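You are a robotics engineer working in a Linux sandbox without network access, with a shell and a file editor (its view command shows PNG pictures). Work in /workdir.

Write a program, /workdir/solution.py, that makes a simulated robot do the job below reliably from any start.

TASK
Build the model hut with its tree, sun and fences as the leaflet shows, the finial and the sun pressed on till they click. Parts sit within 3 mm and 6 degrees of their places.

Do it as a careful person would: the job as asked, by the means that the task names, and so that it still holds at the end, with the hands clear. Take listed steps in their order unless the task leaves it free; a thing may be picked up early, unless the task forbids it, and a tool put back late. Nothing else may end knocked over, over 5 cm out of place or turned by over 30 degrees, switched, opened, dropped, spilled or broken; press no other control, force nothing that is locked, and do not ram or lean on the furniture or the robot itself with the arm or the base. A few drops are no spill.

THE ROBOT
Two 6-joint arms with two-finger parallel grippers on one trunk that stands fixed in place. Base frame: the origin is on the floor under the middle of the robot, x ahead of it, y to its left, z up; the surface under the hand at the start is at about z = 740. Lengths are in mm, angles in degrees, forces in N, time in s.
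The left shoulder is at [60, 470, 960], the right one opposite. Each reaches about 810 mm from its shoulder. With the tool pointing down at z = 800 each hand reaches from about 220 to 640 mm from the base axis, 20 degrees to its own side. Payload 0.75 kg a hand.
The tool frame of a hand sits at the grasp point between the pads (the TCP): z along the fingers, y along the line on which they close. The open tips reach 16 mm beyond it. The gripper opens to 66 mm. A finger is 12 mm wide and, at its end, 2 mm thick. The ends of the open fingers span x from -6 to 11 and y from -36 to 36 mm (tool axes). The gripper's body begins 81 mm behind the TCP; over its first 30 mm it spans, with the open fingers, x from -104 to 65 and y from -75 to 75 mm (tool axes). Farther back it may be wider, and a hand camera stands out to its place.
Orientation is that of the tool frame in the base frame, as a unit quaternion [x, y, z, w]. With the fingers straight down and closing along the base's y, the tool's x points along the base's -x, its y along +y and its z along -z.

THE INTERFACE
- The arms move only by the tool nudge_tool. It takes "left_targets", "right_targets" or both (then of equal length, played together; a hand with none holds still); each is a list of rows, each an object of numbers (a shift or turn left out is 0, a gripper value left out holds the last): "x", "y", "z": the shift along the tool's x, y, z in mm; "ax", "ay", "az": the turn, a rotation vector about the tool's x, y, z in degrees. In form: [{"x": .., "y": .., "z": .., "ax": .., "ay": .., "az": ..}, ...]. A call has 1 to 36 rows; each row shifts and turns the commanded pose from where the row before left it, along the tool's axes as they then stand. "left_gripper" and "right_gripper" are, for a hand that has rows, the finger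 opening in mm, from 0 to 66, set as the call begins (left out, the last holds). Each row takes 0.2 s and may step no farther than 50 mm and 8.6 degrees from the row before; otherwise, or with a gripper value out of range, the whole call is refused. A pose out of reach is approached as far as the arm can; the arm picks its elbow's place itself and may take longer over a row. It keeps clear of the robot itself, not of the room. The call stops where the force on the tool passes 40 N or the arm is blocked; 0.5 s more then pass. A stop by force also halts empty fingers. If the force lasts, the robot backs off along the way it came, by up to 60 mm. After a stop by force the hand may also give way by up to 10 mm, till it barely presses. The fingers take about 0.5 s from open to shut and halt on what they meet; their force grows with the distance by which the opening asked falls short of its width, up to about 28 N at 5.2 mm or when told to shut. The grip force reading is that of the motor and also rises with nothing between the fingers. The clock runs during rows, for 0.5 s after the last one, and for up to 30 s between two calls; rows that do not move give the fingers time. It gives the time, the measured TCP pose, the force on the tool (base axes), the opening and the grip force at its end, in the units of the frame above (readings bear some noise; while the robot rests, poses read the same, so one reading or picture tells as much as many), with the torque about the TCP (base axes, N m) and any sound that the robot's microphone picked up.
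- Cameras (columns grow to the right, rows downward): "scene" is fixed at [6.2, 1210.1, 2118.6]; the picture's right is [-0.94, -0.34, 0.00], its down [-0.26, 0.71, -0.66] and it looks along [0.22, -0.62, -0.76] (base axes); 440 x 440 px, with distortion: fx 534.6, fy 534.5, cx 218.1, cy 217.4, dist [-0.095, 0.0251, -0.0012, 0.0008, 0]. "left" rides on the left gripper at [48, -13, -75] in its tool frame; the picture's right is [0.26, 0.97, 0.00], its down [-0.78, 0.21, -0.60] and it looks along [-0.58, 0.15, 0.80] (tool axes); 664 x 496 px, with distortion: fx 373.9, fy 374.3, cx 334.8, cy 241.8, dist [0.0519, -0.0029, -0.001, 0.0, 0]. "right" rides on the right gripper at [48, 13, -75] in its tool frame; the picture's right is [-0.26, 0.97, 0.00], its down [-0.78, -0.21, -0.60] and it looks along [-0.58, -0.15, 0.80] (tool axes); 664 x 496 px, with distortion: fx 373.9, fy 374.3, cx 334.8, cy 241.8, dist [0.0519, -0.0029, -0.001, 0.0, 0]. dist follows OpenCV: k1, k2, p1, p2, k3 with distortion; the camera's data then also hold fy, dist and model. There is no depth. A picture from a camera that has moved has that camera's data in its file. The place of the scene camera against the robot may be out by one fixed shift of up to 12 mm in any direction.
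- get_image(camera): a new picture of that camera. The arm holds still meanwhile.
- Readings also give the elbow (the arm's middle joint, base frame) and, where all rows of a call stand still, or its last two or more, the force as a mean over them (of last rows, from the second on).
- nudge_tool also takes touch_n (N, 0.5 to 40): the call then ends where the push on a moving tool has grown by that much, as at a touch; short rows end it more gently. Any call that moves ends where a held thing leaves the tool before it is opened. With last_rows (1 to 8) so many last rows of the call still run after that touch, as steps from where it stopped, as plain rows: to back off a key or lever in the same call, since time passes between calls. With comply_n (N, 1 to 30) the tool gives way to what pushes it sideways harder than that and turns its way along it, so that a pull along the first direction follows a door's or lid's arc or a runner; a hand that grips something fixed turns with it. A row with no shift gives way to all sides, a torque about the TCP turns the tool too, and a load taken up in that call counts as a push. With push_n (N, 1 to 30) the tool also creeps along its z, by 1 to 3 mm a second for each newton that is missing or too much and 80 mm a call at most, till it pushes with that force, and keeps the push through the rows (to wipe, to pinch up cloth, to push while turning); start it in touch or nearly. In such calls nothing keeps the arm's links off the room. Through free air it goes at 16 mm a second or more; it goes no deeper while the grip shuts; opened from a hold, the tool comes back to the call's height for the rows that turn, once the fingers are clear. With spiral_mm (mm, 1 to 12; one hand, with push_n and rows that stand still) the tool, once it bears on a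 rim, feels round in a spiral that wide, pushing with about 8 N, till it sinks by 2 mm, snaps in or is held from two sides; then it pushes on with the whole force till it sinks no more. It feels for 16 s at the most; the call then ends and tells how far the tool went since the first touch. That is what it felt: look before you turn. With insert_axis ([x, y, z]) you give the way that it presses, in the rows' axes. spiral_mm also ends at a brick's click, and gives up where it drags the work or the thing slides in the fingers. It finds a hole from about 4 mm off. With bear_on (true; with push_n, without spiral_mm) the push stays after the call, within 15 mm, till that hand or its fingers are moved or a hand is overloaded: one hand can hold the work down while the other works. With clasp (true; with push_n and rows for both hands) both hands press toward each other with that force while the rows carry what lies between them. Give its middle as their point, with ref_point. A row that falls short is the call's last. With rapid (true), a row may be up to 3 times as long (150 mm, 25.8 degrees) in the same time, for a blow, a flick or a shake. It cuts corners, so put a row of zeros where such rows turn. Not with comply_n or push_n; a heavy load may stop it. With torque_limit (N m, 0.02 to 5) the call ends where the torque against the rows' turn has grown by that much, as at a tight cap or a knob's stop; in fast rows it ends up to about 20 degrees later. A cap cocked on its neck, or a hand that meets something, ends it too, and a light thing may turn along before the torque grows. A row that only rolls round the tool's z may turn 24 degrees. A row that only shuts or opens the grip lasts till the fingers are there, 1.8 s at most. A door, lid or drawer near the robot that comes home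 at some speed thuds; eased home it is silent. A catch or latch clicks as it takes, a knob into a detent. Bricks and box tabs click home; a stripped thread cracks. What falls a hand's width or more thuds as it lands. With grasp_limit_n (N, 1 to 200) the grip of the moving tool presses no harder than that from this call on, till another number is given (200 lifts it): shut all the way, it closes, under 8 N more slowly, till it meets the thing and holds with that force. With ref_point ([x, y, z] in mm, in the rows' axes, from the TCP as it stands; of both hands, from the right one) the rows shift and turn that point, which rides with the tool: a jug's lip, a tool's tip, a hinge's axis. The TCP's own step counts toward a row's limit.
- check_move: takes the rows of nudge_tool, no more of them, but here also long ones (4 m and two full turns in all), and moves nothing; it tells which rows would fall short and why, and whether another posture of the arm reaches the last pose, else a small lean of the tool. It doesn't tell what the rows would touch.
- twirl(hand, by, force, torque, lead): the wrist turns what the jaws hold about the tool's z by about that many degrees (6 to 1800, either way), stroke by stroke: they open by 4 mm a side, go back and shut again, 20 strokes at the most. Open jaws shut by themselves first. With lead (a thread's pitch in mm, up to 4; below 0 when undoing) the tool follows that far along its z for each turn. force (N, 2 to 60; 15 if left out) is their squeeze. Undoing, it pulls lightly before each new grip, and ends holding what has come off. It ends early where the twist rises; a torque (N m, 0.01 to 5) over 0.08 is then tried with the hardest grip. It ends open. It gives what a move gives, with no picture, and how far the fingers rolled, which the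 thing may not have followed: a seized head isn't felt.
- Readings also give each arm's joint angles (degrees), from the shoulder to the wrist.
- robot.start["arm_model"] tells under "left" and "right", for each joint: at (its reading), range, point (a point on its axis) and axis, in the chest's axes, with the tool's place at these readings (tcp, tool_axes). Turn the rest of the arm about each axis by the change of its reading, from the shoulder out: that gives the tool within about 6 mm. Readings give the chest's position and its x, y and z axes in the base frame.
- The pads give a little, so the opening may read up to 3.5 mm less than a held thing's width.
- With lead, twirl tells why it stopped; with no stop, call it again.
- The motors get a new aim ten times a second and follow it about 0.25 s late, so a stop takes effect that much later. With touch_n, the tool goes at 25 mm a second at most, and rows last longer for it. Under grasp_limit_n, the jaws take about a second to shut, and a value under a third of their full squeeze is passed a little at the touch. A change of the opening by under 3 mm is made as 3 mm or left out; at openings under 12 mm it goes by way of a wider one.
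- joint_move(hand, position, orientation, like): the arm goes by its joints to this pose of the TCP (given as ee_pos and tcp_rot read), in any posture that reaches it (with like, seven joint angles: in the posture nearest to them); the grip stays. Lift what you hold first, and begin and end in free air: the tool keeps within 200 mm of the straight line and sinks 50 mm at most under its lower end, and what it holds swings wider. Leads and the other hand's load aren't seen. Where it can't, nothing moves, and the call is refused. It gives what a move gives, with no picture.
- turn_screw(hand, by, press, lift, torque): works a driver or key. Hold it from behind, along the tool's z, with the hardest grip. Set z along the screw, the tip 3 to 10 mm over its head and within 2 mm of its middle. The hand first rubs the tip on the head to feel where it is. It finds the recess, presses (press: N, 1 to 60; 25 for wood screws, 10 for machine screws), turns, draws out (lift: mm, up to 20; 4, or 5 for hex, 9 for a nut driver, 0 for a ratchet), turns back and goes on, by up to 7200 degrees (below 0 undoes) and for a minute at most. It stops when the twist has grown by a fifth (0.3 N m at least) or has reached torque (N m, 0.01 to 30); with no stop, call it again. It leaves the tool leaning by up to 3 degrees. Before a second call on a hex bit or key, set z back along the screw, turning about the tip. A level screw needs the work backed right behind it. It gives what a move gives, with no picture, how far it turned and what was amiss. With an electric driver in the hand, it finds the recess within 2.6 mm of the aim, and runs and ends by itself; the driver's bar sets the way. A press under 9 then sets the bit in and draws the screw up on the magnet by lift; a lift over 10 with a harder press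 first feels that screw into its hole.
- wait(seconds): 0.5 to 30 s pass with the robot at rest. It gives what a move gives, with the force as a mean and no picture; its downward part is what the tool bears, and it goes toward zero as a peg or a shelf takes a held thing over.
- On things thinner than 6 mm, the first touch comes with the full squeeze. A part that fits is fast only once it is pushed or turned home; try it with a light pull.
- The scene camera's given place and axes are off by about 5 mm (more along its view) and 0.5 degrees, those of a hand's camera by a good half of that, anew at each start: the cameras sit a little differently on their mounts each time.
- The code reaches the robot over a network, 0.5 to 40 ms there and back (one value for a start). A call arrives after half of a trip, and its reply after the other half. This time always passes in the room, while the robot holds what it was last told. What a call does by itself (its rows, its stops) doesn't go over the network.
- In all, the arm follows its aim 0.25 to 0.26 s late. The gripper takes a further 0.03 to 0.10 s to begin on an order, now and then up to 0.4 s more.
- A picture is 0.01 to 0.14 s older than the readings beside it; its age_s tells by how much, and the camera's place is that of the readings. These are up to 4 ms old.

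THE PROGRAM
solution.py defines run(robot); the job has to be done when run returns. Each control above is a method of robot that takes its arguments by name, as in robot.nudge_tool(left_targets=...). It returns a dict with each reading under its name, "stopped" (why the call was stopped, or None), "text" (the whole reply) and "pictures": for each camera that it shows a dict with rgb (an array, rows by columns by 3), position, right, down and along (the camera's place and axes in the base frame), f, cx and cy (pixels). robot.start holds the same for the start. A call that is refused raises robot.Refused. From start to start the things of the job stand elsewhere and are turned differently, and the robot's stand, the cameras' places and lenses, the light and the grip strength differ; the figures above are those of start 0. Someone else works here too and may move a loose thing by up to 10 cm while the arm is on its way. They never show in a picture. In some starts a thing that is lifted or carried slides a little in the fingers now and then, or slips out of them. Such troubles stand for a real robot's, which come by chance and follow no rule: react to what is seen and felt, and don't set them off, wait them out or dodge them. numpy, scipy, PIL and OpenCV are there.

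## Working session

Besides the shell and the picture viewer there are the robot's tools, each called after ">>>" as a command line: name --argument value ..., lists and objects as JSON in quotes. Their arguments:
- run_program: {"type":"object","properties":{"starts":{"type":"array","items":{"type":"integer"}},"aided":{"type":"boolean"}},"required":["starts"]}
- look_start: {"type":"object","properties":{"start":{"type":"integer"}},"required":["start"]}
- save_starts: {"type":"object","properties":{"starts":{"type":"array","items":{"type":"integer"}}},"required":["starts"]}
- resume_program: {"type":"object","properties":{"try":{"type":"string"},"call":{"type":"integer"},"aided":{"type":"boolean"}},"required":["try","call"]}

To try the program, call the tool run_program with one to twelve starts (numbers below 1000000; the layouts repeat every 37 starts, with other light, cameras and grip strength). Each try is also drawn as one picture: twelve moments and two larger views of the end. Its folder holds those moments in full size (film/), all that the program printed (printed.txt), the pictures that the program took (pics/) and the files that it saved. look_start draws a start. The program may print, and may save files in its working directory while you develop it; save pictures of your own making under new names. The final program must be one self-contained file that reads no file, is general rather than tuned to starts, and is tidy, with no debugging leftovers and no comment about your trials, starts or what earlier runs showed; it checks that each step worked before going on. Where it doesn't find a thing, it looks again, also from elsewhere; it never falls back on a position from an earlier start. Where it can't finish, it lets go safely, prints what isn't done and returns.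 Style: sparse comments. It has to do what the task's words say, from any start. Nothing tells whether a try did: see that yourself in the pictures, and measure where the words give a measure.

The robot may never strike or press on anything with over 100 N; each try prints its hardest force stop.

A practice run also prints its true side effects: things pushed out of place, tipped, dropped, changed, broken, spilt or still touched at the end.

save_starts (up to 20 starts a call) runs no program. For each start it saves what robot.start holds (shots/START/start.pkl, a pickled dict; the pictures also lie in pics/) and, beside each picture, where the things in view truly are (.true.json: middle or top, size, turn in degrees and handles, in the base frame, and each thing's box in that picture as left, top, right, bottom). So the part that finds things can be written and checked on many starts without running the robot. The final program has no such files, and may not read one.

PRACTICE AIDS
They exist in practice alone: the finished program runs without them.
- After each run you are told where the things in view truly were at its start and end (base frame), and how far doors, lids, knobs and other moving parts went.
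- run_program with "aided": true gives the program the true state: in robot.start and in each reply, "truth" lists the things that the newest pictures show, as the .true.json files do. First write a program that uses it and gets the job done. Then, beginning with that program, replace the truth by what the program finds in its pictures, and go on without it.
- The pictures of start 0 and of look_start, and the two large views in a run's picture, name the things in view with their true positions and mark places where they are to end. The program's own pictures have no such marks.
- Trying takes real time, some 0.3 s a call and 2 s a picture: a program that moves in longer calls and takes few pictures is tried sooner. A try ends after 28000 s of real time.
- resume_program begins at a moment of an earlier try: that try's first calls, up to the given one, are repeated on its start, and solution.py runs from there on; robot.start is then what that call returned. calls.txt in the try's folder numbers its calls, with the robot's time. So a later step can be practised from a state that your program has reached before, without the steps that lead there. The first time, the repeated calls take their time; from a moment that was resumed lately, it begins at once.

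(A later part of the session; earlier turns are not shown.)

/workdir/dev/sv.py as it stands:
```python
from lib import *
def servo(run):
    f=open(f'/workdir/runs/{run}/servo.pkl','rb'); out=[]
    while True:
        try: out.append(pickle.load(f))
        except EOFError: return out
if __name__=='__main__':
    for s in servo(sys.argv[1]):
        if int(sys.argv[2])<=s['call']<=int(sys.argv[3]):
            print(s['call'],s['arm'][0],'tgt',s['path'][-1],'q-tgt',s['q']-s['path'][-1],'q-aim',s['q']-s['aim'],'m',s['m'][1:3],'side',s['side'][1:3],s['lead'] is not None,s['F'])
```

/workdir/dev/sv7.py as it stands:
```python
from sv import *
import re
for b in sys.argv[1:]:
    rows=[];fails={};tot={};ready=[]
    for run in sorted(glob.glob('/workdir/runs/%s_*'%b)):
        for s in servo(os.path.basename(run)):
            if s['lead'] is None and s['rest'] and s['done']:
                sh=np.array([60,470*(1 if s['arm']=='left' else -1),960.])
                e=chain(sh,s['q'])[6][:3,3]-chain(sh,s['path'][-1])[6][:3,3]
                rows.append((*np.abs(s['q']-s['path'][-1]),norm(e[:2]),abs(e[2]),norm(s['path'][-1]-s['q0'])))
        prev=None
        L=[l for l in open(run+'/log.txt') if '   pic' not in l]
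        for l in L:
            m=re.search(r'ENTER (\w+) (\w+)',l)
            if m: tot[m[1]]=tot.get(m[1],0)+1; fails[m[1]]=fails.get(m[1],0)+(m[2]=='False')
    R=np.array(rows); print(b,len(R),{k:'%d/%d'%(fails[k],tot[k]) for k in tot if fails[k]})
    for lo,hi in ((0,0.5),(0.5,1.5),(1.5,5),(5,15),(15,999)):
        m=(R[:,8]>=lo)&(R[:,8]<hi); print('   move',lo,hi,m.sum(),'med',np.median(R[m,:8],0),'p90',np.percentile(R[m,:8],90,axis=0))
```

>>> run_program --starts '[110,118,119,120,121,122,123,124,125,126,127,128]'

```text
start 110: the program ran to its end; ended at 1543 s after 864 calls; force stops 0; side effects: none; picture: runs/051_start110/film.png
truly, at the start (base frame, mm): model lawn middle [451.0, -69.0, 753.0], turned -83.0 degrees; grooved corner post middle [330.0, 356.0, 789.0], turned -90.0 degrees; grooved corner post middle [330.0, 300.0, 789.0], turned -90.0 degrees; grooved corner post middle [330.0, 244.0, 789.0], turned -90.0 degrees; grooved corner post middle [331.0, 188.0, 789.0], turned -90.0 degrees; door wall middle [468.0, 327.0, 783.0], turned -90.0 degrees; window wall middle [469.0, 217.0, 783.0], turned -90.0 degrees; plain wall middle [543.0, 328.0, 783.0], turned -90.0 degrees; plain wall middle [544.0, 218.0, 783.0], turned -90.0 degrees; picket fence middle [396.0, 327.0, 770.0], turned -90.0 degrees; picket fence middle [397.0, 217.0, 770.0], turned -90.0 degrees; large roof tier middle [535.0, -335.0, 772.0], turned -90.0 degrees; medium roof tier middle [381.0, -328.0, 776.0], turned -90.0 degrees; small roof tier middle [361.0, -515.0, 774.0], turned -108.0 degrees; tree trunk middle [453.0, -482.0, 801.0], turned -90.0 degrees; large tree crown middle [511.0, -470.0, 769.0], turned -90.0 degrees
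truly, at the end (base frame, mm): model lawn middle [348.0, -27.0, 753.0], turned -90.0 degrees; grooved corner post middle [324.0, -47.0, 795.0], turned 0.0 degrees; grooved corner post middle [324.0, 37.0, 795.0], turned -90.0 degrees; grooved corner post middle [409.0, 37.0, 795.0], turned 180.0 degrees; door wall middle [324.0, -6.0, 801.0], turned -91.0 degrees; plain wall middle [366.0, 37.0, 801.0], turned 0.0 degrees; picket fence middle [269.0, 51.0, 778.0], turned -90.0 degrees; picket fence middle [268.0, -61.0, 778.0], turned -90.0 degrees; large roof tier middle [366.0, -5.0, 850.0], turned -45.0 degrees; medium roof tier middle [365.0, -6.0, 875.0], turned -31.0 degrees; small roof tier middle [365.0, -6.0, 897.0], turned 58.0 degrees; small tree crown middle [388.0, -136.0, 863.0], turned -43.0 degrees; sun pole middle [421.0, 100.0, 829.0], turned -120.0 degrees; roof finial middle [365.0, -6.0, 912.0], turned 15.0 degrees; hut roof board middle [461.0, -382.0, 749.0], turned -90.0 degrees; hut wall board middle [437.0, 272.0, 749.0], turned -90.0 degrees
The model is built.

start 118: the program ran to its end; ended at 1818 s after 979 calls; force stops 0; side effects: none; picture: runs/051_start118/film.png
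truly, at the start (base frame, mm): model lawn middle [521.0, 17.0, 753.0], turned -93.0 degrees; grooved corner post middle [340.0, 450.0, 789.0], turned -80.0 degrees; grooved corner post middle [350.0, 395.0, 789.0], turned -80.0 degrees; grooved corner post middle [360.0, 340.0, 789.0], turned -80.0 degrees; grooved corner post middle [370.0, 285.0, 789.0], turned -80.0 degrees; door wall middle [481.0, 446.0, 783.0], turned -80.0 degrees; window wall middle [501.0, 338.0, 783.0], turned -80.0 degrees; plain wall middle [555.0, 459.0, 783.0], turned -80.0 degrees; plain wall middle [574.0, 351.0, 783.0], turned -80.0 degrees; picket fence middle [410.0, 433.0, 770.0], turned -80.0 degrees; picket fence middle [430.0, 325.0, 770.0], turned -80.0 degrees; large roof tier middle [538.0, -240.0, 772.0], turned -89.0 degrees; medium roof tier middle [384.0, -236.0, 776.0], turned -89.0 degrees; small roof tier middle [366.0, -426.0, 773.0], turned 168.0 degrees; tree trunk middle [459.0, -388.0, 801.0], turned -89.0 degrees; large tree crown middle [517.0, -375.0, 769.0], turned -89.0 degrees
truly, at the end (base frame, mm): model lawn middle [366.0, 6.0, 753.0], turned -93.0 degrees; grooved corner post middle [340.0, -12.0, 795.0], turned -3.0 degrees; grooved corner post middle [345.0, 72.0, 795.0], turned -93.0 degrees; grooved corner post middle [429.0, 67.0, 795.0], turned 177.0 degrees; door wall middle [343.0, 30.0, 801.0], turned -93.0 degrees; plain wall middle [387.0, 69.0, 801.0], turned -3.0 degrees; picket fence middle [290.0, 88.0, 778.0], turned -93.0 degrees; picket fence middle [284.0, -24.0, 778.0], turned -93.0 degrees; large roof tier middle [386.0, 27.0, 850.0], turned -63.0 degrees; medium roof tier middle [385.0, 28.0, 875.0], turned -33.0 degrees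; small roof tier middle [385.0, 28.0, 897.0], turned -28.0 degrees; large tree crown middle [400.0, -103.0, 839.0], turned -63.0 degrees; small tree crown middle [400.0, -104.0, 863.0], turned -46.0 degrees; sun pole middle [444.0, 130.0, 829.0], turned -124.0 degrees; roof finial middle [385.0, 28.0, 912.0], turned 12.0 degrees; hut wall board middle [459.0, 386.0, 749.0], turned -80.0 degrees
Looking again: the medium roof slipped out of the fingers.
The model is built.

start 119: the program ran to its end; ended at 1576 s after 900 calls; force stops 0; side effects: none; picture: runs/051_start119/film.png
truly, at the start (base frame, mm): model lawn middle [430.0, -12.0, 753.0], turned 80.0 degrees; grooved corner post middle [302.0, 379.0, 789.0], turned -90.0 degrees; grooved corner post middle [302.0, 323.0, 789.0], turned -90.0 degrees; grooved corner post middle [302.0, 267.0, 789.0], turned -90.0 degrees; grooved corner post middle [302.0, 211.0, 789.0], turned -90.0 degrees; door wall middle [440.0, 350.0, 783.0], turned -90.0 degrees; window wall middle [440.0, 240.0, 783.0], turned -90.0 degrees; plain wall middle [515.0, 350.0, 783.0], turned -90.0 degrees; plain wall middle [515.0, 240.0, 783.0], turned -90.0 degrees; picket fence middle [368.0, 350.0, 770.0], turned -90.0 degrees; picket fence middle [368.0, 240.0, 770.0], turned -90.0 degrees; large roof tier middle [484.0, -299.0, 772.0], turned -90.0 degrees; medium roof tier middle [330.0, -291.0, 776.0], turned -90.0 degrees; small roof tier middle [312.0, -419.0, 775.0], turned -90.0 degrees; tree trunk middle [402.0, -445.0, 801.0], turned -90.0 degrees; large tree crown middle [460.0, -433.0, 769.0], turned -90.0 degrees
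truly, at the end (base frame, mm): model lawn middle [334.0, -2.0, 753.0], turned 83.0 degrees; grooved corner post middle [360.0, 15.0, 795.0], turned 173.0 degrees; grooved corner post middle [277.0, 25.0, 795.0], turned -97.0 degrees; grooved corner post middle [266.0, -59.0, 795.0], turned -7.0 degrees; window wall middle [318.0, 20.0, 801.0], turned 173.0 degrees; plain wall middle [271.0, -17.0, 801.0], turned 82.0 degrees; picket fence middle [404.0, -89.0, 778.0], turned 83.0 degrees; picket fence middle [418.0, 22.0, 778.0], turned -97.0 degrees; large roof tier middle [313.0, -20.0, 850.0], turned -51.0 degrees; medium roof tier middle [313.0, -21.0, 875.0], turned -52.0 degrees; small roof tier middle [313.0, -21.0, 897.0], turned -82.0 degrees; tree trunk middle [308.0, 110.0, 809.0], turned -142.0 degrees; large tree crown middle [308.0, 110.0, 839.0], turned -97.0 degrees; small tree crown middle [308.0, 110.0, 863.0], turned -141.0 degrees; sun pole middle [247.0, -121.0, 829.0], turned -140.0 degrees; roof finial middle [313.0, -21.0, 912.0], turned 36.0 degrees
The model is built.

start 120: the program ran to its end; ended at 1786 s after 958 calls; force stops 0; side effects: none; picture: runs/051_start120/film.png
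truly, at the start (base frame, mm): model lawn middle [457.0, 85.0, 753.0], turned -86.0 degrees; grooved corner post middle [296.0, 489.0, 789.0], turned -88.0 degrees; grooved corner post middle [299.0, 433.0, 789.0], turned -88.0 degrees; grooved corner post middle [301.0, 377.0, 789.0], turned -88.0 degrees; grooved corner post middle [303.0, 321.0, 789.0], turned -88.0 degrees; door wall middle [435.0, 465.0, 783.0], turned -88.0 degrees; window wall middle [439.0, 355.0, 783.0], turned -88.0 degrees; plain wall middle [510.0, 467.0, 783.0], turned -88.0 degrees; plain wall middle [514.0, 358.0, 783.0], turned -88.0 degrees; picket fence middle [363.0, 462.0, 770.0], turned -88.0 degrees; picket fence middle [368.0, 352.0, 770.0], turned -88.0 degrees; large roof tier middle [495.0, -191.0, 772.0], turned -94.0 degrees; medium roof tier middle [342.0, -172.0, 776.0], turned -94.0 degrees; small roof tier middle [315.0, -299.0, 775.0], turned -94.0 degrees; tree trunk middle [403.0, -331.0, 801.0], turned -94.0 degrees; large tree crown middle [461.0, -323.0, 769.0], turned -94.0 degrees
truly, at the end (base frame, mm): model lawn middle [324.0, 74.0, 753.0], turned -85.0 degrees; grooved corner post middle [302.0, 51.0, 795.0], turned 4.0 degrees; grooved corner post middle [295.0, 136.0, 795.0], turned -85.0 degrees; grooved corner post middle [378.0, 143.0, 795.0], turned -175.0 degrees; door wall middle [298.0, 94.0, 801.0], turned -86.0 degrees; plain wall middle [337.0, 139.0, 801.0], turned 5.0 degrees; picket fence middle [237.0, 144.0, 778.0], turned 95.0 degrees; picket fence middle [247.0, 32.0, 778.0], turned 95.0 degrees; large roof tier middle [341.0, 95.0, 851.0], turned -101.0 degrees; medium roof tier middle [342.0, 95.0, 876.0], turned -147.0 degrees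; small roof tier middle [342.0, 95.0, 898.0], turned 178.0 degrees; large tree crown middle [374.0, -30.0, 839.0], turned -70.0 degrees; small tree crown middle [373.0, -31.0, 863.0], turned -70.0 degrees; sun pole middle [384.0, 207.0, 829.0], turned -117.0 degrees; roof finial middle [342.0, 95.0, 912.0], turned 48.0 degrees; wooden sun middle [384.0, 207.0, 909.0], turned -50.0 degrees
Looking again: the small roof is not where it was.
Not done: a medium roof sits askew.

start 121: the program ran to its end; ended at 2343 s after 1199 calls; force stops 0; side effects: none; picture: runs/051_start121/film.png
truly, at the start (base frame, mm): model lawn middle [490.0, 72.0, 753.0], turned -89.0 degrees; grooved corner post middle [355.0, 503.0, 789.0], turned -95.0 degrees; grooved corner post middle [351.0, 447.0, 789.0], turned -95.0 degrees; grooved corner post middle [346.0, 391.0, 789.0], turned -95.0 degrees; grooved corner post middle [342.0, 335.0, 789.0], turned -95.0 degrees; door wall middle [490.0, 463.0, 783.0], turned -95.0 degrees; window wall middle [482.0, 354.0, 783.0], turned -95.0 degrees; plain wall middle [565.0, 457.0, 783.0], turned -95.0 degrees; plain wall middle [556.0, 348.0, 783.0], turned -95.0 degrees; picket fence middle [419.0, 469.0, 770.0], turned -95.0 degrees; picket fence middle [410.0, 359.0, 770.0], turned -95.0 degrees; large roof tier middle [537.0, -177.0, 772.0], turned -91.0 degrees; medium roof tier middle [383.0, -167.0, 776.0], turned -91.0 degrees; small roof tier middle [363.0, -295.0, 775.0], turned -91.0 degrees; tree trunk middle [453.0, -322.0, 801.0], turned -91.0 degrees; large tree crown middle [511.0, -311.0, 769.0], turned -91.0 degrees
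truly, at the end (base frame, mm): model lawn middle [355.0, 64.0, 753.0], turned -89.0 degrees; grooved corner post middle [332.0, 43.0, 795.0], turned 2.0 degrees; grooved corner post middle [330.0, 128.0, 795.0], turned -89.0 degrees; grooved corner post middle [416.0, 46.0, 795.0], turned 91.0 degrees; door wall middle [330.0, 86.0, 801.0], turned -89.0 degrees; window wall middle [373.0, 44.0, 801.0], turned -179.0 degrees; picket fence middle [274.0, 140.0, 778.0], turned 91.0 degrees; picket fence middle [276.0, 28.0, 778.0], turned -88.0 degrees; large roof tier middle [372.0, 87.0, 850.0], turned -87.0 degrees; medium roof tier middle [373.0, 87.0, 875.0], turned -178.0 degrees; small roof tier middle [373.0, 87.0, 897.0], turned -164.0 degrees; tree trunk middle [398.0, -43.0, 809.0], turned -57.0 degrees; large tree crown middle [398.0, -43.0, 839.0], turned -77.0 degrees; small tree crown middle [398.0, -44.0, 863.0], turned -35.0 degrees; sun pole middle [424.0, 194.0, 829.0], turned -128.0 degrees; roof finial middle [373.0, 87.0, 912.0], turned 47.0 degrees
Looking again: the large crown slipped out of the fingers.
Looking again: the large crown is not where it was.
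Looking again: the sun does not sit right.
The model is built.

start 122: the program ran to its end; ended at 1933 s after 1033 calls; force stops 0; side effects: none; picture: runs/051_start122/film.png
truly, at the start (base frame, mm): model lawn middle [455.0, 115.0, 753.0], turned -8.0 degrees; grooved corner post middle [347.0, 496.0, 789.0], turned -86.0 degrees; grooved corner post middle [351.0, 440.0, 789.0], turned -86.0 degrees; grooved corner post middle [354.0, 384.0, 789.0], turned -86.0 degrees; grooved corner post middle [358.0, 328.0, 789.0], turned -86.0 degrees; door wall middle [487.0, 476.0, 783.0], turned -86.0 degrees; window wall middle [494.0, 366.0, 783.0], turned -86.0 degrees; plain wall middle [561.0, 481.0, 783.0], turned -86.0 degrees; plain wall middle [569.0, 371.0, 783.0], turned -86.0 degrees; picket fence middle [415.0, 471.0, 770.0], turned -86.0 degrees; picket fence middle [422.0, 361.0, 770.0], turned -86.0 degrees; large roof tier middle [545.0, -182.0, 772.0], turned -98.0 degrees; medium roof tier middle [394.0, -153.0, 776.0], turned -98.0 degrees; small roof tier middle [359.0, -278.0, 775.0], turned -98.0 degrees; tree trunk middle [444.0, -316.0, 801.0], turned -98.0 degrees; large tree crown middle [504.0, -311.0, 769.0], turned -98.0 degrees
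truly, at the end (base frame, mm): model lawn middle [407.0, 156.0, 753.0], turned -7.0 degrees; grooved corner post middle [424.0, 130.0, 795.0], turned 83.0 degrees; grooved corner post middle [433.0, 214.0, 795.0], turned 173.0 degrees; plain wall middle [391.0, 218.0, 801.0], turned 173.0 degrees; picket fence middle [320.0, 86.0, 778.0], turned -7.0 degrees; picket fence middle [432.0, 73.0, 778.0], turned 173.0 degrees; large roof tier middle [387.0, 177.0, 850.0], turned -141.0 degrees; medium roof tier middle [387.0, 177.0, 875.0], turned 39.0 degrees; small roof tier middle [387.0, 178.0, 897.0], turned 29.0 degrees; tree trunk middle [519.0, 184.0, 809.0], turned -44.0 degrees; large tree crown middle [519.0, 183.0, 839.0], turned -52.0 degrees; small tree crown middle [519.0, 184.0, 863.0], turned 112.0 degrees; sun pole middle [288.0, 242.0, 829.0], turned -126.0 degrees; roof finial middle [387.0, 178.0, 912.0], turned 46.0 degrees; wooden sun middle [288.0, 242.0, 909.0], turned 53.0 degrees; hut wall board middle [462.0, 419.0, 749.0], turned -86.0 degrees
Looking again: the small crown is not where it was.
The model is built.

start 123: the program ran to its end; ended at 1483 s after 834 calls; force stops 0; side effects: none; picture: runs/051_start123/film.png
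truly, at the start (base frame, mm): model lawn middle [469.0, 1.0, 753.0], turned -78.0 degrees; grooved corner post middle [331.0, 449.0, 789.0], turned -86.0 degrees; grooved corner post middle [335.0, 393.0, 789.0], turned -86.0 degrees; grooved corner post middle [338.0, 337.0, 789.0], turned -86.0 degrees; grooved corner post middle [342.0, 281.0, 789.0], turned -86.0 degrees; door wall middle [471.0, 428.0, 783.0], turned -86.0 degrees; window wall middle [478.0, 319.0, 783.0], turned -86.0 degrees; plain wall middle [546.0, 433.0, 783.0], turned -86.0 degrees; plain wall middle [553.0, 323.0, 783.0], turned -86.0 degrees; picket fence middle [399.0, 424.0, 770.0], turned -86.0 degrees; picket fence middle [406.0, 314.0, 770.0], turned -86.0 degrees; large roof tier middle [540.0, -288.0, 772.0], turned -96.0 degrees; medium roof tier middle [388.0, -263.0, 776.0], turned -96.0 degrees; small roof tier middle [334.0, -421.0, 775.0], turned 66.0 degrees; tree trunk middle [443.0, -424.0, 801.0], turned -96.0 degrees; large tree crown middle [502.0, -419.0, 769.0], turned -96.0 degrees
truly, at the end (base frame, mm): model lawn middle [356.0, 4.0, 753.0], turned -83.0 degrees; grooved corner post middle [335.0, -19.0, 795.0], turned 7.0 degrees; grooved corner post middle [325.0, 65.0, 795.0], turned -83.0 degrees; grooved corner post middle [409.0, 75.0, 795.0], turned -173.0 degrees; plain wall middle [366.0, 70.0, 801.0], turned 6.0 degrees; picket fence middle [268.0, 72.0, 778.0], turned -83.0 degrees; picket fence middle [281.0, -39.0, 778.0], turned -83.0 degrees; large roof tier middle [372.0, 28.0, 850.0], turned -69.0 degrees; medium roof tier middle [372.0, 27.0, 875.0], turned -53.0 degrees; small roof tier middle [372.0, 27.0, 897.0], turned -2.0 degrees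; tree trunk middle [408.0, -98.0, 809.0], turned -51.0 degrees; large tree crown middle [408.0, -98.0, 839.0], turned -53.0 degrees; small tree crown middle [408.0, -98.0, 863.0], turned -17.0 degrees; sun pole middle [413.0, 139.0, 829.0], turned -130.0 degrees; roof finial middle [372.0, 27.0, 912.0], turned 7.0 degrees; wooden sun middle [413.0, 139.0, 909.0], turned -60.0 degrees
The model is built.

start 124: the program ran to its end; ended at 1707 s after 938 calls; force stops 0; side effects: none; picture: runs/051_start124/film.png
truly, at the start (base frame, mm): model lawn middle [460.0, 46.0, 753.0], turned -160.0 degrees; grooved corner post middle [349.0, 455.0, 789.0], turned -95.0 degrees; grooved corner post middle [344.0, 400.0, 789.0], turned -95.0 degrees; grooved corner post middle [340.0, 344.0, 789.0], turned -95.0 degrees; grooved corner post middle [335.0, 288.0, 789.0], turned -95.0 degrees; door wall middle [484.0, 415.0, 783.0], turned -95.0 degrees; window wall middle [475.0, 305.0, 783.0], turned -95.0 degrees; plain wall middle [559.0, 409.0, 783.0], turned -95.0 degrees; plain wall middle [550.0, 299.0, 783.0], turned -95.0 degrees; picket fence middle [412.0, 421.0, 770.0], turned -95.0 degrees; picket fence middle [403.0, 311.0, 770.0], turned -95.0 degrees; large roof tier middle [532.0, -278.0, 772.0], turned -95.0 degrees; medium roof tier middle [380.0, -255.0, 776.0], turned -95.0 degrees; small roof tier middle [350.0, -381.0, 775.0], turned -95.0 degrees; tree trunk middle [437.0, -415.0, 801.0], turned -95.0 degrees; large tree crown middle [496.0, -409.0, 769.0], turned -95.0 degrees
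truly, at the end (base frame, mm): model lawn middle [412.0, 79.0, 753.0], turned -173.0 degrees; grooved corner post middle [388.0, 100.0, 795.0], turned -83.0 degrees; grooved corner post middle [472.0, 111.0, 795.0], turned -173.0 degrees; grooved corner post middle [399.0, 16.0, 795.0], turned 7.0 degrees; door wall middle [430.0, 105.0, 801.0], turned 7.0 degrees; window wall middle [393.0, 59.0, 801.0], turned 97.0 degrees; picket fence middle [479.0, 168.0, 778.0], turned -173.0 degrees; picket fence middle [368.0, 153.0, 778.0], turned -173.0 degrees; large roof tier middle [434.0, 62.0, 850.0], turned -113.0 degrees; medium roof tier middle [434.0, 63.0, 875.0], turned 173.0 degrees; small roof tier middle [434.0, 63.0, 897.0], turned -171.0 degrees; tree trunk middle [310.0, 26.0, 809.0], turned -69.0 degrees; large tree crown middle [310.0, 26.0, 839.0], turned -38.0 degrees; small tree crown middle [309.0, 26.0, 863.0], turned -110.0 degrees; sun pole middle [547.0, 23.0, 829.0], turned -113.0 degrees; roof finial middle [434.0, 63.0, 912.0], turned 53.0 degrees
Not done: a post sits askew.

start 125: the program ran to its end; ended at 1753 s after 954 calls; force stops 0; side effects: none; picture: runs/051_start125/film.png
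truly, at the start (base frame, mm): model lawn middle [441.0, -11.0, 753.0], turned -3.0 degrees; grooved corner post middle [340.0, 400.0, 789.0], turned -81.0 degrees; grooved corner post middle [349.0, 345.0, 789.0], turned -81.0 degrees; grooved corner post middle [358.0, 289.0, 789.0], turned -81.0 degrees; grooved corner post middle [367.0, 234.0, 789.0], turned -81.0 degrees; door wall middle [481.0, 393.0, 783.0], turned -81.0 degrees; window wall middle [498.0, 284.0, 783.0], turned -81.0 degrees; plain wall middle [555.0, 404.0, 783.0], turned -81.0 degrees; plain wall middle [572.0, 296.0, 783.0], turned -81.0 degrees; picket fence middle [410.0, 382.0, 770.0], turned -81.0 degrees; picket fence middle [427.0, 273.0, 770.0], turned -81.0 degrees; large roof tier middle [537.0, -253.0, 772.0], turned -89.0 degrees; medium roof tier middle [383.0, -248.0, 776.0], turned -89.0 degrees; small roof tier middle [368.0, -377.0, 775.0], turned -89.0 degrees; tree trunk middle [458.0, -401.0, 801.0], turned -89.0 degrees; large tree crown middle [516.0, -388.0, 769.0], turned -89.0 degrees
truly, at the end (base frame, mm): model lawn middle [411.0, 52.0, 753.0], turned -2.0 degrees; grooved corner post middle [431.0, 27.0, 795.0], turned 88.0 degrees; grooved corner post middle [347.0, 30.0, 795.0], turned -2.0 degrees; door wall middle [389.0, 28.0, 801.0], turned -2.0 degrees; picket fence middle [330.0, -25.0, 778.0], turned -2.0 degrees; picket fence middle [443.0, -29.0, 778.0], turned -2.0 degrees; large roof tier middle [390.0, 69.0, 850.0], turned -65.0 degrees; medium roof tier middle [390.0, 70.0, 875.0], turned 161.0 degrees; small roof tier middle [391.0, 70.0, 897.0], turned -168.0 degrees; tree trunk middle [521.0, 87.0, 809.0], turned -31.0 degrees;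 large tree crown middle [521.0, 87.0, 839.0], turned -3.0 degrees; small tree crown middle [521.0, 88.0, 863.0], turned 35.0 degrees; sun pole middle [287.0, 129.0, 829.0], turned -124.0 degrees; roof finial middle [391.0, 70.0, 912.0], turned 57.0 degrees; wooden sun middle [287.0, 129.0, 909.0], turned 19.0 degrees; hut wall board middle [461.0, 334.0, 749.0], turned -81.0 degrees
The model is built.

start 126: the program ran to its end; ended at 1885 s after 977 calls; force stops 0; side effects: none; picture: runs/051_start126/film.png
truly, at the start (base frame, mm): model lawn middle [528.0, 95.0, 753.0], turned 92.0 degrees; grooved corner post middle [332.0, 504.0, 789.0], turned -89.0 degrees; grooved corner post middle [333.0, 448.0, 789.0], turned -89.0 degrees; grooved corner post middle [334.0, 392.0, 789.0], turned -89.0 degrees; grooved corner post middle [335.0, 336.0, 789.0], turned -89.0 degrees; door wall middle [471.0, 478.0, 783.0], turned -89.0 degrees; window wall middle [473.0, 368.0, 783.0], turned -89.0 degrees; plain wall middle [546.0, 479.0, 783.0], turned -89.0 degrees; plain wall middle [548.0, 369.0, 783.0], turned -89.0 degrees; picket fence middle [399.0, 476.0, 770.0], turned -89.0 degrees; picket fence middle [401.0, 366.0, 770.0], turned -89.0 degrees; large roof tier middle [551.0, -169.0, 772.0], turned -92.0 degrees; medium roof tier middle [397.0, -155.0, 776.0], turned -92.0 degrees; small roof tier middle [374.0, -283.0, 775.0], turned -92.0 degrees; tree trunk middle [463.0, -312.0, 801.0], turned -92.0 degrees; large tree crown middle [522.0, -302.0, 769.0], turned -92.0 degrees
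truly, at the end (base frame, mm): model lawn middle [437.0, 100.0, 753.0], turned 78.0 degrees; grooved corner post middle [465.0, 115.0, 795.0], turned 168.0 degrees; grooved corner post middle [447.0, 33.0, 795.0], turned 78.0 degrees; grooved corner post middle [383.0, 133.0, 795.0], turned -103.0 degrees; window wall middle [424.0, 124.0, 801.0], turned 167.0 degrees; plain wall middle [406.0, 41.0, 801.0], turned -12.0 degrees; plain wall middle [373.0, 91.0, 801.0], turned 78.0 degrees; picket fence middle [499.0, 7.0, 778.0], turned -102.0 degrees; picket fence middle [523.0, 117.0, 778.0], turned 78.0 degrees; large roof tier middle [414.0, 82.0, 850.0], turned -87.0 degrees; medium roof tier middle [414.0, 82.0, 875.0], turned 48.0 degrees; small roof tier middle [414.0, 82.0, 897.0], turned 63.0 degrees; large tree crown middle [421.0, 214.0, 839.0], turned -58.0 degrees; small tree crown middle [422.0, 214.0, 863.0], turned 42.0 degrees; sun pole middle [340.0, -9.0, 829.0], turned -148.0 degrees; roof finial middle [414.0, 82.0, 912.0], turned 49.0 degrees
The model is built.

start 127: the program ran to its end; ended at 1554 s after 862 calls; force stops 0; side effects: none; picture: runs/051_start127/film.png
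truly, at the start (base frame, mm): model lawn middle [463.0, -2.0, 753.0], turned 162.0 degrees; grooved corner post middle [340.0, 428.0, 789.0], turned -87.0 degrees; grooved corner post middle [343.0, 372.0, 789.0], turned -87.0 degrees; grooved corner post middle [346.0, 316.0, 789.0], turned -87.0 degrees; grooved corner post middle [349.0, 260.0, 789.0], turned -87.0 degrees; door wall middle [479.0, 407.0, 783.0], turned -87.0 degrees; window wall middle [485.0, 297.0, 783.0], turned -87.0 degrees; plain wall middle [554.0, 411.0, 783.0], turned -87.0 degrees; plain wall middle [560.0, 301.0, 783.0], turned -87.0 degrees; picket fence middle [407.0, 402.0, 770.0], turned -87.0 degrees; picket fence middle [414.0, 293.0, 770.0], turned -87.0 degrees; large roof tier middle [534.0, -249.0, 772.0], turned -90.0 degrees; medium roof tier middle [380.0, -241.0, 776.0], turned -90.0 degrees; small roof tier middle [356.0, -400.0, 775.0], turned 168.0 degrees; tree trunk middle [452.0, -395.0, 801.0], turned -90.0 degrees; large tree crown middle [510.0, -383.0, 769.0], turned -90.0 degrees
truly, at the end (base frame, mm): model lawn middle [407.0, 69.0, 753.0], turned 177.0 degrees; grooved corner post middle [388.0, 94.0, 795.0], turned -93.0 degrees; grooved corner post middle [472.0, 90.0, 795.0], turned 177.0 degrees; grooved corner post middle [384.0, 10.0, 795.0], turned -3.0 degrees; door wall middle [431.0, 92.0, 801.0], turned -3.0 degrees; window wall middle [386.0, 52.0, 801.0], turned 87.0 degrees; picket fence middle [489.0, 145.0, 778.0], turned -3.0 degrees; picket fence middle [377.0, 150.0, 778.0], turned -3.0 degrees; large roof tier middle [428.0, 49.0, 850.0], turned -77.0 degrees; medium roof tier middle [427.0, 49.0, 875.0], turned -123.0 degrees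; small roof tier middle [427.0, 49.0, 897.0], turned 106.0 degrees; tree trunk middle [297.0, 35.0, 809.0], turned -62.0 degrees; large tree crown middle [297.0, 35.0, 839.0], turned -32.0 degrees; small tree crown middle [297.0, 35.0, 863.0], turned 93.0 degrees; sun pole middle [531.0, -9.0, 829.0], turned -147.0 degrees; roof finial middle [427.0, 49.0, 912.0], turned 58.0 degrees
The model is built.

start 128: the program ran to its end; ended at 1829 s after 959 calls; force stops 0; side effects: none; picture: runs/051_start128/film.png
truly, at the start (base frame, mm): model lawn middle [478.0, 56.0, 753.0], turned -85.0 degrees; grooved corner post middle [334.0, 515.0, 789.0], turned -85.0 degrees; grooved corner post middle [339.0, 459.0, 789.0], turned -85.0 degrees; grooved corner post middle [344.0, 403.0, 789.0], turned -85.0 degrees; grooved corner post middle [350.0, 348.0, 789.0], turned -85.0 degrees; door wall middle [474.0, 499.0, 783.0], turned -85.0 degrees; window wall middle [484.0, 390.0, 783.0], turned -85.0 degrees; plain wall middle [549.0, 506.0, 783.0], turned -85.0 degrees; plain wall middle [559.0, 397.0, 783.0], turned -85.0 degrees; picket fence middle [402.0, 492.0, 770.0], turned -85.0 degrees; picket fence middle [413.0, 383.0, 770.0], turned -85.0 degrees; large roof tier middle [534.0, -199.0, 772.0], turned -90.0 degrees; medium roof tier middle [380.0, -191.0, 776.0], turned -90.0 degrees; small roof tier middle [362.0, -319.0, 775.0], turned -90.0 degrees; tree trunk middle [452.0, -345.0, 801.0], turned -90.0 degrees; large tree crown middle [512.0, -382.0, 763.0], turned -52.0 degrees
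truly, at the end (base frame, mm): model lawn middle [365.0, 55.0, 753.0], turned -85.0 degrees; grooved corner post middle [334.0, 117.0, 795.0], turned -85.0 degrees; grooved corner post middle [419.0, 124.0, 795.0], turned -175.0 degrees; plain wall middle [377.0, 121.0, 801.0], turned 5.0 degrees; picket fence middle [278.0, 125.0, 778.0], turned -85.0 degrees; picket fence middle [288.0, 14.0, 778.0], turned -85.0 degrees; large roof tier middle [381.0, 79.0, 851.0], turned -56.0 degrees; medium roof tier middle [380.0, 79.0, 876.0], turned 170.0 degrees; small roof tier middle [380.0, 79.0, 898.0], turned -161.0 degrees; tree trunk middle [414.0, -49.0, 809.0], turned -70.0 degrees; large tree crown middle [414.0, -48.0, 839.0], turned 100.0 degrees; small tree crown middle [414.0, -49.0, 863.0], turned -59.0 degrees; sun pole middle [424.0, 189.0, 829.0], turned -114.0 degrees; roof finial middle [380.0, 79.0, 912.0], turned 65.0 degrees; wooden sun middle [424.0, 189.0, 909.0], turned 169.0 degrees; hut wall board middle [449.0, 441.0, 749.0], turned -85.0 degrees
Looking again: the medium roof slipped out of the fingers.
Looking again: the medium roof slipped out of the fingers.
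The model is built.
```

```bash
cd /workdir; for r in runs/051_*; do echo == $r; grep -E "TROUBLE|INSPECT|PUT|LOCK False|ENTER.*False" $r/log.txt | cut -c1-180; done; cd dev; python sv7.py 051 | head -1
```

```text
== runs/051_start110
 862 1946 INSPECT pos:0.15 pos:0.15 pos:0.09 pos:0.18 pw:0.11 pw:0.32 dw:0.32 ww:0.30 lr:0.25 mr:0.65 sr:0.59 fin:0.57 pol:0.35 tru:0.16 lc:0.29 sc:0.31 sun:0.36 fen:0.15 fen:0.11
== runs/051_start118
 414 1144 TROUBLE the medium roof slipped out of the fingers | checked < reaches < travel < mate < fill pic 93
 834 2122  ENTER sun False [0.71 0.71] [0 0] [ 2.11 -0.74 11.8   0.1  -0.06 -0.  ]
 977 2371 INSPECT pos:0.17 pos:0.20 pos:0.08 pos:0.16 pw:0.27 pw:0.22 dw:0.27 ww:0.40 lr:0.49 mr:0.55 sr:0.42 fin:0.45 pol:0.31 tru:0.11 lc:0.29 sc:0.28 sun:0.47 fen:0.29 fen:0.25
== runs/051_start119
 366  886  ENTER ww False [-1.  1.] [3.5 0. ] [ 2.07  0.86 67.38  0.16 -4.4  -0.53]
 898 2009 INSPECT pos:0.20 pos:0.15 pos:0.07 pos:0.14 pw:0.33 pw:0.18 dw:0.27 ww:0.27 lr:0.74 mr:0.61 sr:0.31 fin:0.49 pol:0.44 tru:0.10 lc:0.14 sc:0.19 sun:0.50 fen:0.21 fen:0.25
== runs/051_start120
 423  995 TROUBLE the small roof is not where it was | close_on < take < fill pic 95
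 956 2182 INSPECT pos:0.10 pos:0.09 pos:0.23 pos:0.21 pw:0.18 pw:0.20 dw:0.40 ww:0.37 lr:0.91 mr:1.05 sr:0.74 fin:0.94 pol:0.22 tru:0.13 lc:0.12 sc:0.13 sun:0.48 fen:0.23 fen:0.11
== runs/051_start121
 614 1494 TROUBLE the large crown slipped out of the fingers | checked < take < fill pic 130
 679 1653 TROUBLE the large crown is not where it was | close_on < take < fill pic 149
 926 2252 TROUBLE the sun does not sit right | mate < fill pic 206
1197 2763 INSPECT pos:0.15 pos:0.17 pos:0.35 pos:0.09 pw:0.33 pw:0.17 dw:0.25 ww:0.26 lr:0.42 mr:0.26 sr:0.28 fin:0.40 pol:0.41 tru:0.13 lc:0.22 sc:0.27 sun:0.42 fen:0.24 fen:0.19
== runs/051_start122
 600 1506  ENTER pol False [-0.71  0.71] [10 10] [ 3.18 -2.06 12.72  0.38  0.24 -0.  ]
 735 1749 TROUBLE the small crown is not where it was | close_on < take < fill pic 163
 930 2154  ENTER fen False [1. 1.] [ 5 12] [ 0.41 -2.88 10.47 -0.14  0.4   0.23]
 946 2181  ENTER fen False [-1. -1.] [ 5 12] [-0.54 -2.96 10.92 -0.28  0.73 -0.29]
1031 2333 INSPECT pos:0.15 pos:0.09 pos:0.17 pos:0.21 pw:0.23 pw:0.51 dw:0.17 ww:0.15 lr:0.33 mr:0.34 sr:0.37 fin:0.47 pol:0.31 tru:0.11 lc:0.29 sc:0.20 sun:0.44 fen:0.24 fen:0.24
== runs/051_start123
 832 1917 INSPECT pos:0.10 pos:0.18 pos:0.11 pos:0.10 pw:0.18 pw:0.23 dw:0.19 ww:0.29 lr:0.39 mr:0.44 sr:0.26 fin:0.51 pol:0.27 tru:0.06 lc:0.21 sc:0.23 sun:0.47 fen:0.26 fen:0.17
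== runs/051_start124
 936 2312 INSPECT pos:1.10 pos:0.15 pos:0.14 pos:0.09 pw:0.28 pw:0.40 dw:0.25 ww:0.26 lr:0.77 mr:0.81 sr:0.26 fin:0.49 pol:0.32 tru:0.15 lc:0.28 sc:0.28 sun:0.36 fen:0.15 fen:0.18
== runs/051_start125
 736 1706  ENTER sc False [0.71 0.71] [0 0] [-1.92  2.03 14.92 -0.47 -0.82  0.  ]
 865 2059  ENTER fen False [-1. -1.] [ 5 12] [ 2.66  0.27 10.35  0.55 -0.28 -0.03]
 952 2222 INSPECT pos:0.15 pos:0.14 pos:0.13 pos:0.19 pw:0.22 pw:0.53 dw:0.31 ww:0.46 lr:0.54 mr:0.61 sr:0.30 fin:0.44 pol:0.27 tru:0.17 lc:0.10 sc:0.27 sun:0.50 fen:0.15 fen:0.20
== runs/051_start126
 975 2519 INSPECT pos:0.10 pos:0.08 pos:0.08 pos:0.14 pw:0.21 pw:0.39 dw:0.31 ww:0.32 lr:0.41 mr:0.56 sr:0.57 fin:0.67 pol:0.37 tru:0.13 lc:0.15 sc:0.16 sun:0.46 fen:0.08 fen:0.22
== runs/051_start127
 860 2021 INSPECT pos:0.15 pos:0.10 pos:0.08 pos:0.18 pw:0.19 pw:0.49 dw:0.38 ww:0.16 lr:0.40 mr:0.60 sr:0.36 fin:0.37 pol:0.31 tru:0.09 lc:0.27 sc:0.37 sun:0.46 fen:0.18 fen:0.21
== runs/051_start128
 415 1082 TROUBLE the medium roof slipped out of the fingers | checked < reaches < travel < mate < fill pic 93
 473 1225 TROUBLE the medium roof slipped out of the fingers | checked < reaches < travel < mate < fill pic 109
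 957 2245 INSPECT pos:0.22 pos:0.18 pos:0.17 pos:0.20 pw:0.17 pw:0.23 dw:0.21 ww:0.25 lr:0.42 mr:0.57 sr:0.39 fin:0.53 pol:0.25 tru:0.14 lc:0.18 sc:0.20 sun:0.44 fen:0.25 fen:0.21
051 4700 {'ww': '1/13', 'pol': '1/13', 'sc': '1/13', 'sun': '1/14', 'fen': '3/27'}
```

```bash
cd /workdir; ls runs/051_start120; grep -E "MEASURE|SHOVE|shoved|GAUGE|TROUBLE|LOCK|lead|RECHECK" runs/051_start120/log.txt | awk '$1>380' | cut -c1-190 | grep -v "F \[.*\] \[" 
```

```text
calls.txt
dbg
film
film.png
log.txt
pics
printed.txt
servo.pkl
solution.py
 387  919 GAUGE large roof 0.77 [-0.43  0.1   0.42  0.18  0.22 -0.  ] misfit 0.29 pic 88
 418  982 GAUGE medium roof 0.84 [-0.05 -0.54 -0.04 -0.03  0.26  0.  ] misfit 0.37 pic 94
 423  995 TROUBLE the small roof is not where it was | close_on < take < fill pic 95
 501 1167 GAUGE small roof 0.89 [ 0.17  0.05  0.2   0.04  0.05 -0.  ] misfit 0.27 pic 116
 543 1301 GAUGE finial 0.94 [-0.48  0.05  1.13 -0.   -0.09  0.  ] misfit 1.94 pic 126
 551 1318 GAUGE finial 0.98 [-0.11  0.06  1.29 -0.23 -0.29 -0.  ] misfit 1.75 pic 128
 565 1345 GAUGE finial 0.96 [-0.03  0.04 -0.06 -0.42 -0.25 -0.  ] misfit 1.32 pic 130
 565 1345 LOCK True
 573 1362 MEASURE finial [ 2.17 -1.52] [ 2.69 -2.3 ] [ 3.06 -2.49] [ 2.96 -2.56] pic 132
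 580 1372  SHOVE left [1.9  3.01 0.45]
 581 1374     lead [ 0.    0.15  0.12  0.    0.06 -0.  ] err [-1.35 -0.51  0.73] F None [5.5, -9.5, 0.6] 22.6
 582 1376     lead [0.09 0.15 0.11 0.07 0.02 0.  ] err [-1.15 -0.51  0.91] F None [-4.1, 2.6, 3.4] 22.6
 583 1378     lead [ 0.16  0.15  0.1   0.13 -0.02  0.  ] err [-0.64 -0.42  0.71] F None [-4.2, 3.7, 3.7] 22.6
 584 1380     lead [ 0.21  0.15  0.09  0.16 -0.03  0.  ] err [-0.32 -0.41  0.62] F None [-5.4, 3.1, 3.7] 22.6
 586 1384  shoved [ 0.33  0.71 -0.7 ]
 594 1400 MEASURE finial [ 1.53 -1.14] [ 0.69 -1.33] [ 0.78 -0.81] [ 1.26 -1.21] pic 135
 601 1414  SHOVE left [1.05 1.13 0.31]
 602 1416     lead [0.   0.15 0.12 0.   0.06 0.  ] err [-0.74 -0.25  0.1 ] F None [6.7, -9.0, 0.4] 22.6
 603 1418     lead [0.05 0.15 0.11 0.04 0.04 0.  ] err [-0.42 -0.14  0.29] F None [-0.1, -0.1, 2.2] 22.6
 605 1422  shoved [ 0.21  0.24 -0.61]
 613 1437 MEASURE finial [ 1.5 -1. ] [ 0.8 -1. ] [ 0.66 -0.51] [ 1.25 -1.35] pic 138
 620 1449  SHOVE left [0.98 1.51 0.4 ]
 621 1451     lead [0.   0.15 0.12 0.   0.07 0.  ] err [-0.73 -0.4   0.11] F None [6.0, -9.5, 0.7] 22.6
 622 1453     lead [0.05 0.15 0.11 0.04 0.05 0.  ] err [-0.24  0.07  0.3 ] F None [-4.3, 4.3, -2.7] 22.6
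 624 1458  shoved [ 0.14 -0.15 -1.38]
 632 1471 MEASURE finial [ 1.41 -1.14] [ 0.41 -1.12] [ 0.18 -0.53] [ 0.56 -1.45] pic 141
 639 1479  SHOVE left [0.92 1.33 0.37]
 640 1481     lead [0.   0.15 0.12 0.   0.07 0.  ] err [-0.58 -0.75 -0.22] F None [-4.2, 3.5, 3.0] 22.6
 641 1482     lead [ 0.06  0.15  0.12  0.05  0.09 -0.  ] err [-0.54 -0.23 -0.33] F None [2.7, -6.9, 2.9] 22.6
 643 1484  shoved [0.46 0.04 0.02]
 651 1497 MEASURE finial [ 1.51 -1.  ] [ 1.49 -1.37] [ 0.65 -1.24] [ 0.52 -1.7 ] pic 144
 676 1546 GAUGE pole 0.85 [-0.14  0.    0.16 -0.04  0.21 -0.  ] misfit 0.07 pic 150
 703 1601 GAUGE trunk 0.97 [ 0.06  0.01  0.08 -0.09  0.05 -0.  ] misfit 0.05 pic 156
 734 1655 GAUGE large crown 0.88 [-0.04  0.21  0.07  0.5  -0.14 -0.  ] misfit 0.09 pic 162
 767 1700 GAUGE small crown 0.92 [-0.13 -0.12  0.15 -0.19  0.15 -0.  ] misfit 0.10 pic 168
 817 1825 GAUGE sun 0.99 [-0.83  0.21  1.35  0.44 -0.78 -0.  ] misfit 0.66 pic 181
 824 1845 GAUGE sun 0.97 [ 0.04 -0.42  1.81  0.33 -0.92 -0.  ] misfit 0.81 pic 183
 838 1879 GAUGE sun 0.95 [ 0.06 -1.04  0.63  0.26 -0.85 -0.  ] misfit 0.40 pic 185
 838 1879 LOCK True
 874 1994 GAUGE fence 0.90 [ 0.24 -0.28  0.35 -0.03  0.02 -0.08] misfit 0.17 pic 193
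 909 2070 GAUGE fence 0.86 [ 0.1  -0.1  -0.04 -0.17  0.28 -0.01] misfit 0.07 pic 201
 917 2098 MEASURE finial [2.13 1.62] [2.2  1.63] [1.56 1.35] [2.1  1.62] pic 203
 926 2112 MEASURE small crown [0.19 0.31] [0.13 0.25] [0.19 0.08] pic 205
 934 2122 MEASURE sun [0.25 0.11] [ 0.24 -0.35] pic 207
 940 2132 MEASURE fence [ 0.19 -0.36] pic 209
 956 2182 RECHECK fence True
 956 2182 MEASURE fence [-0.   -0.25] pic 214
```

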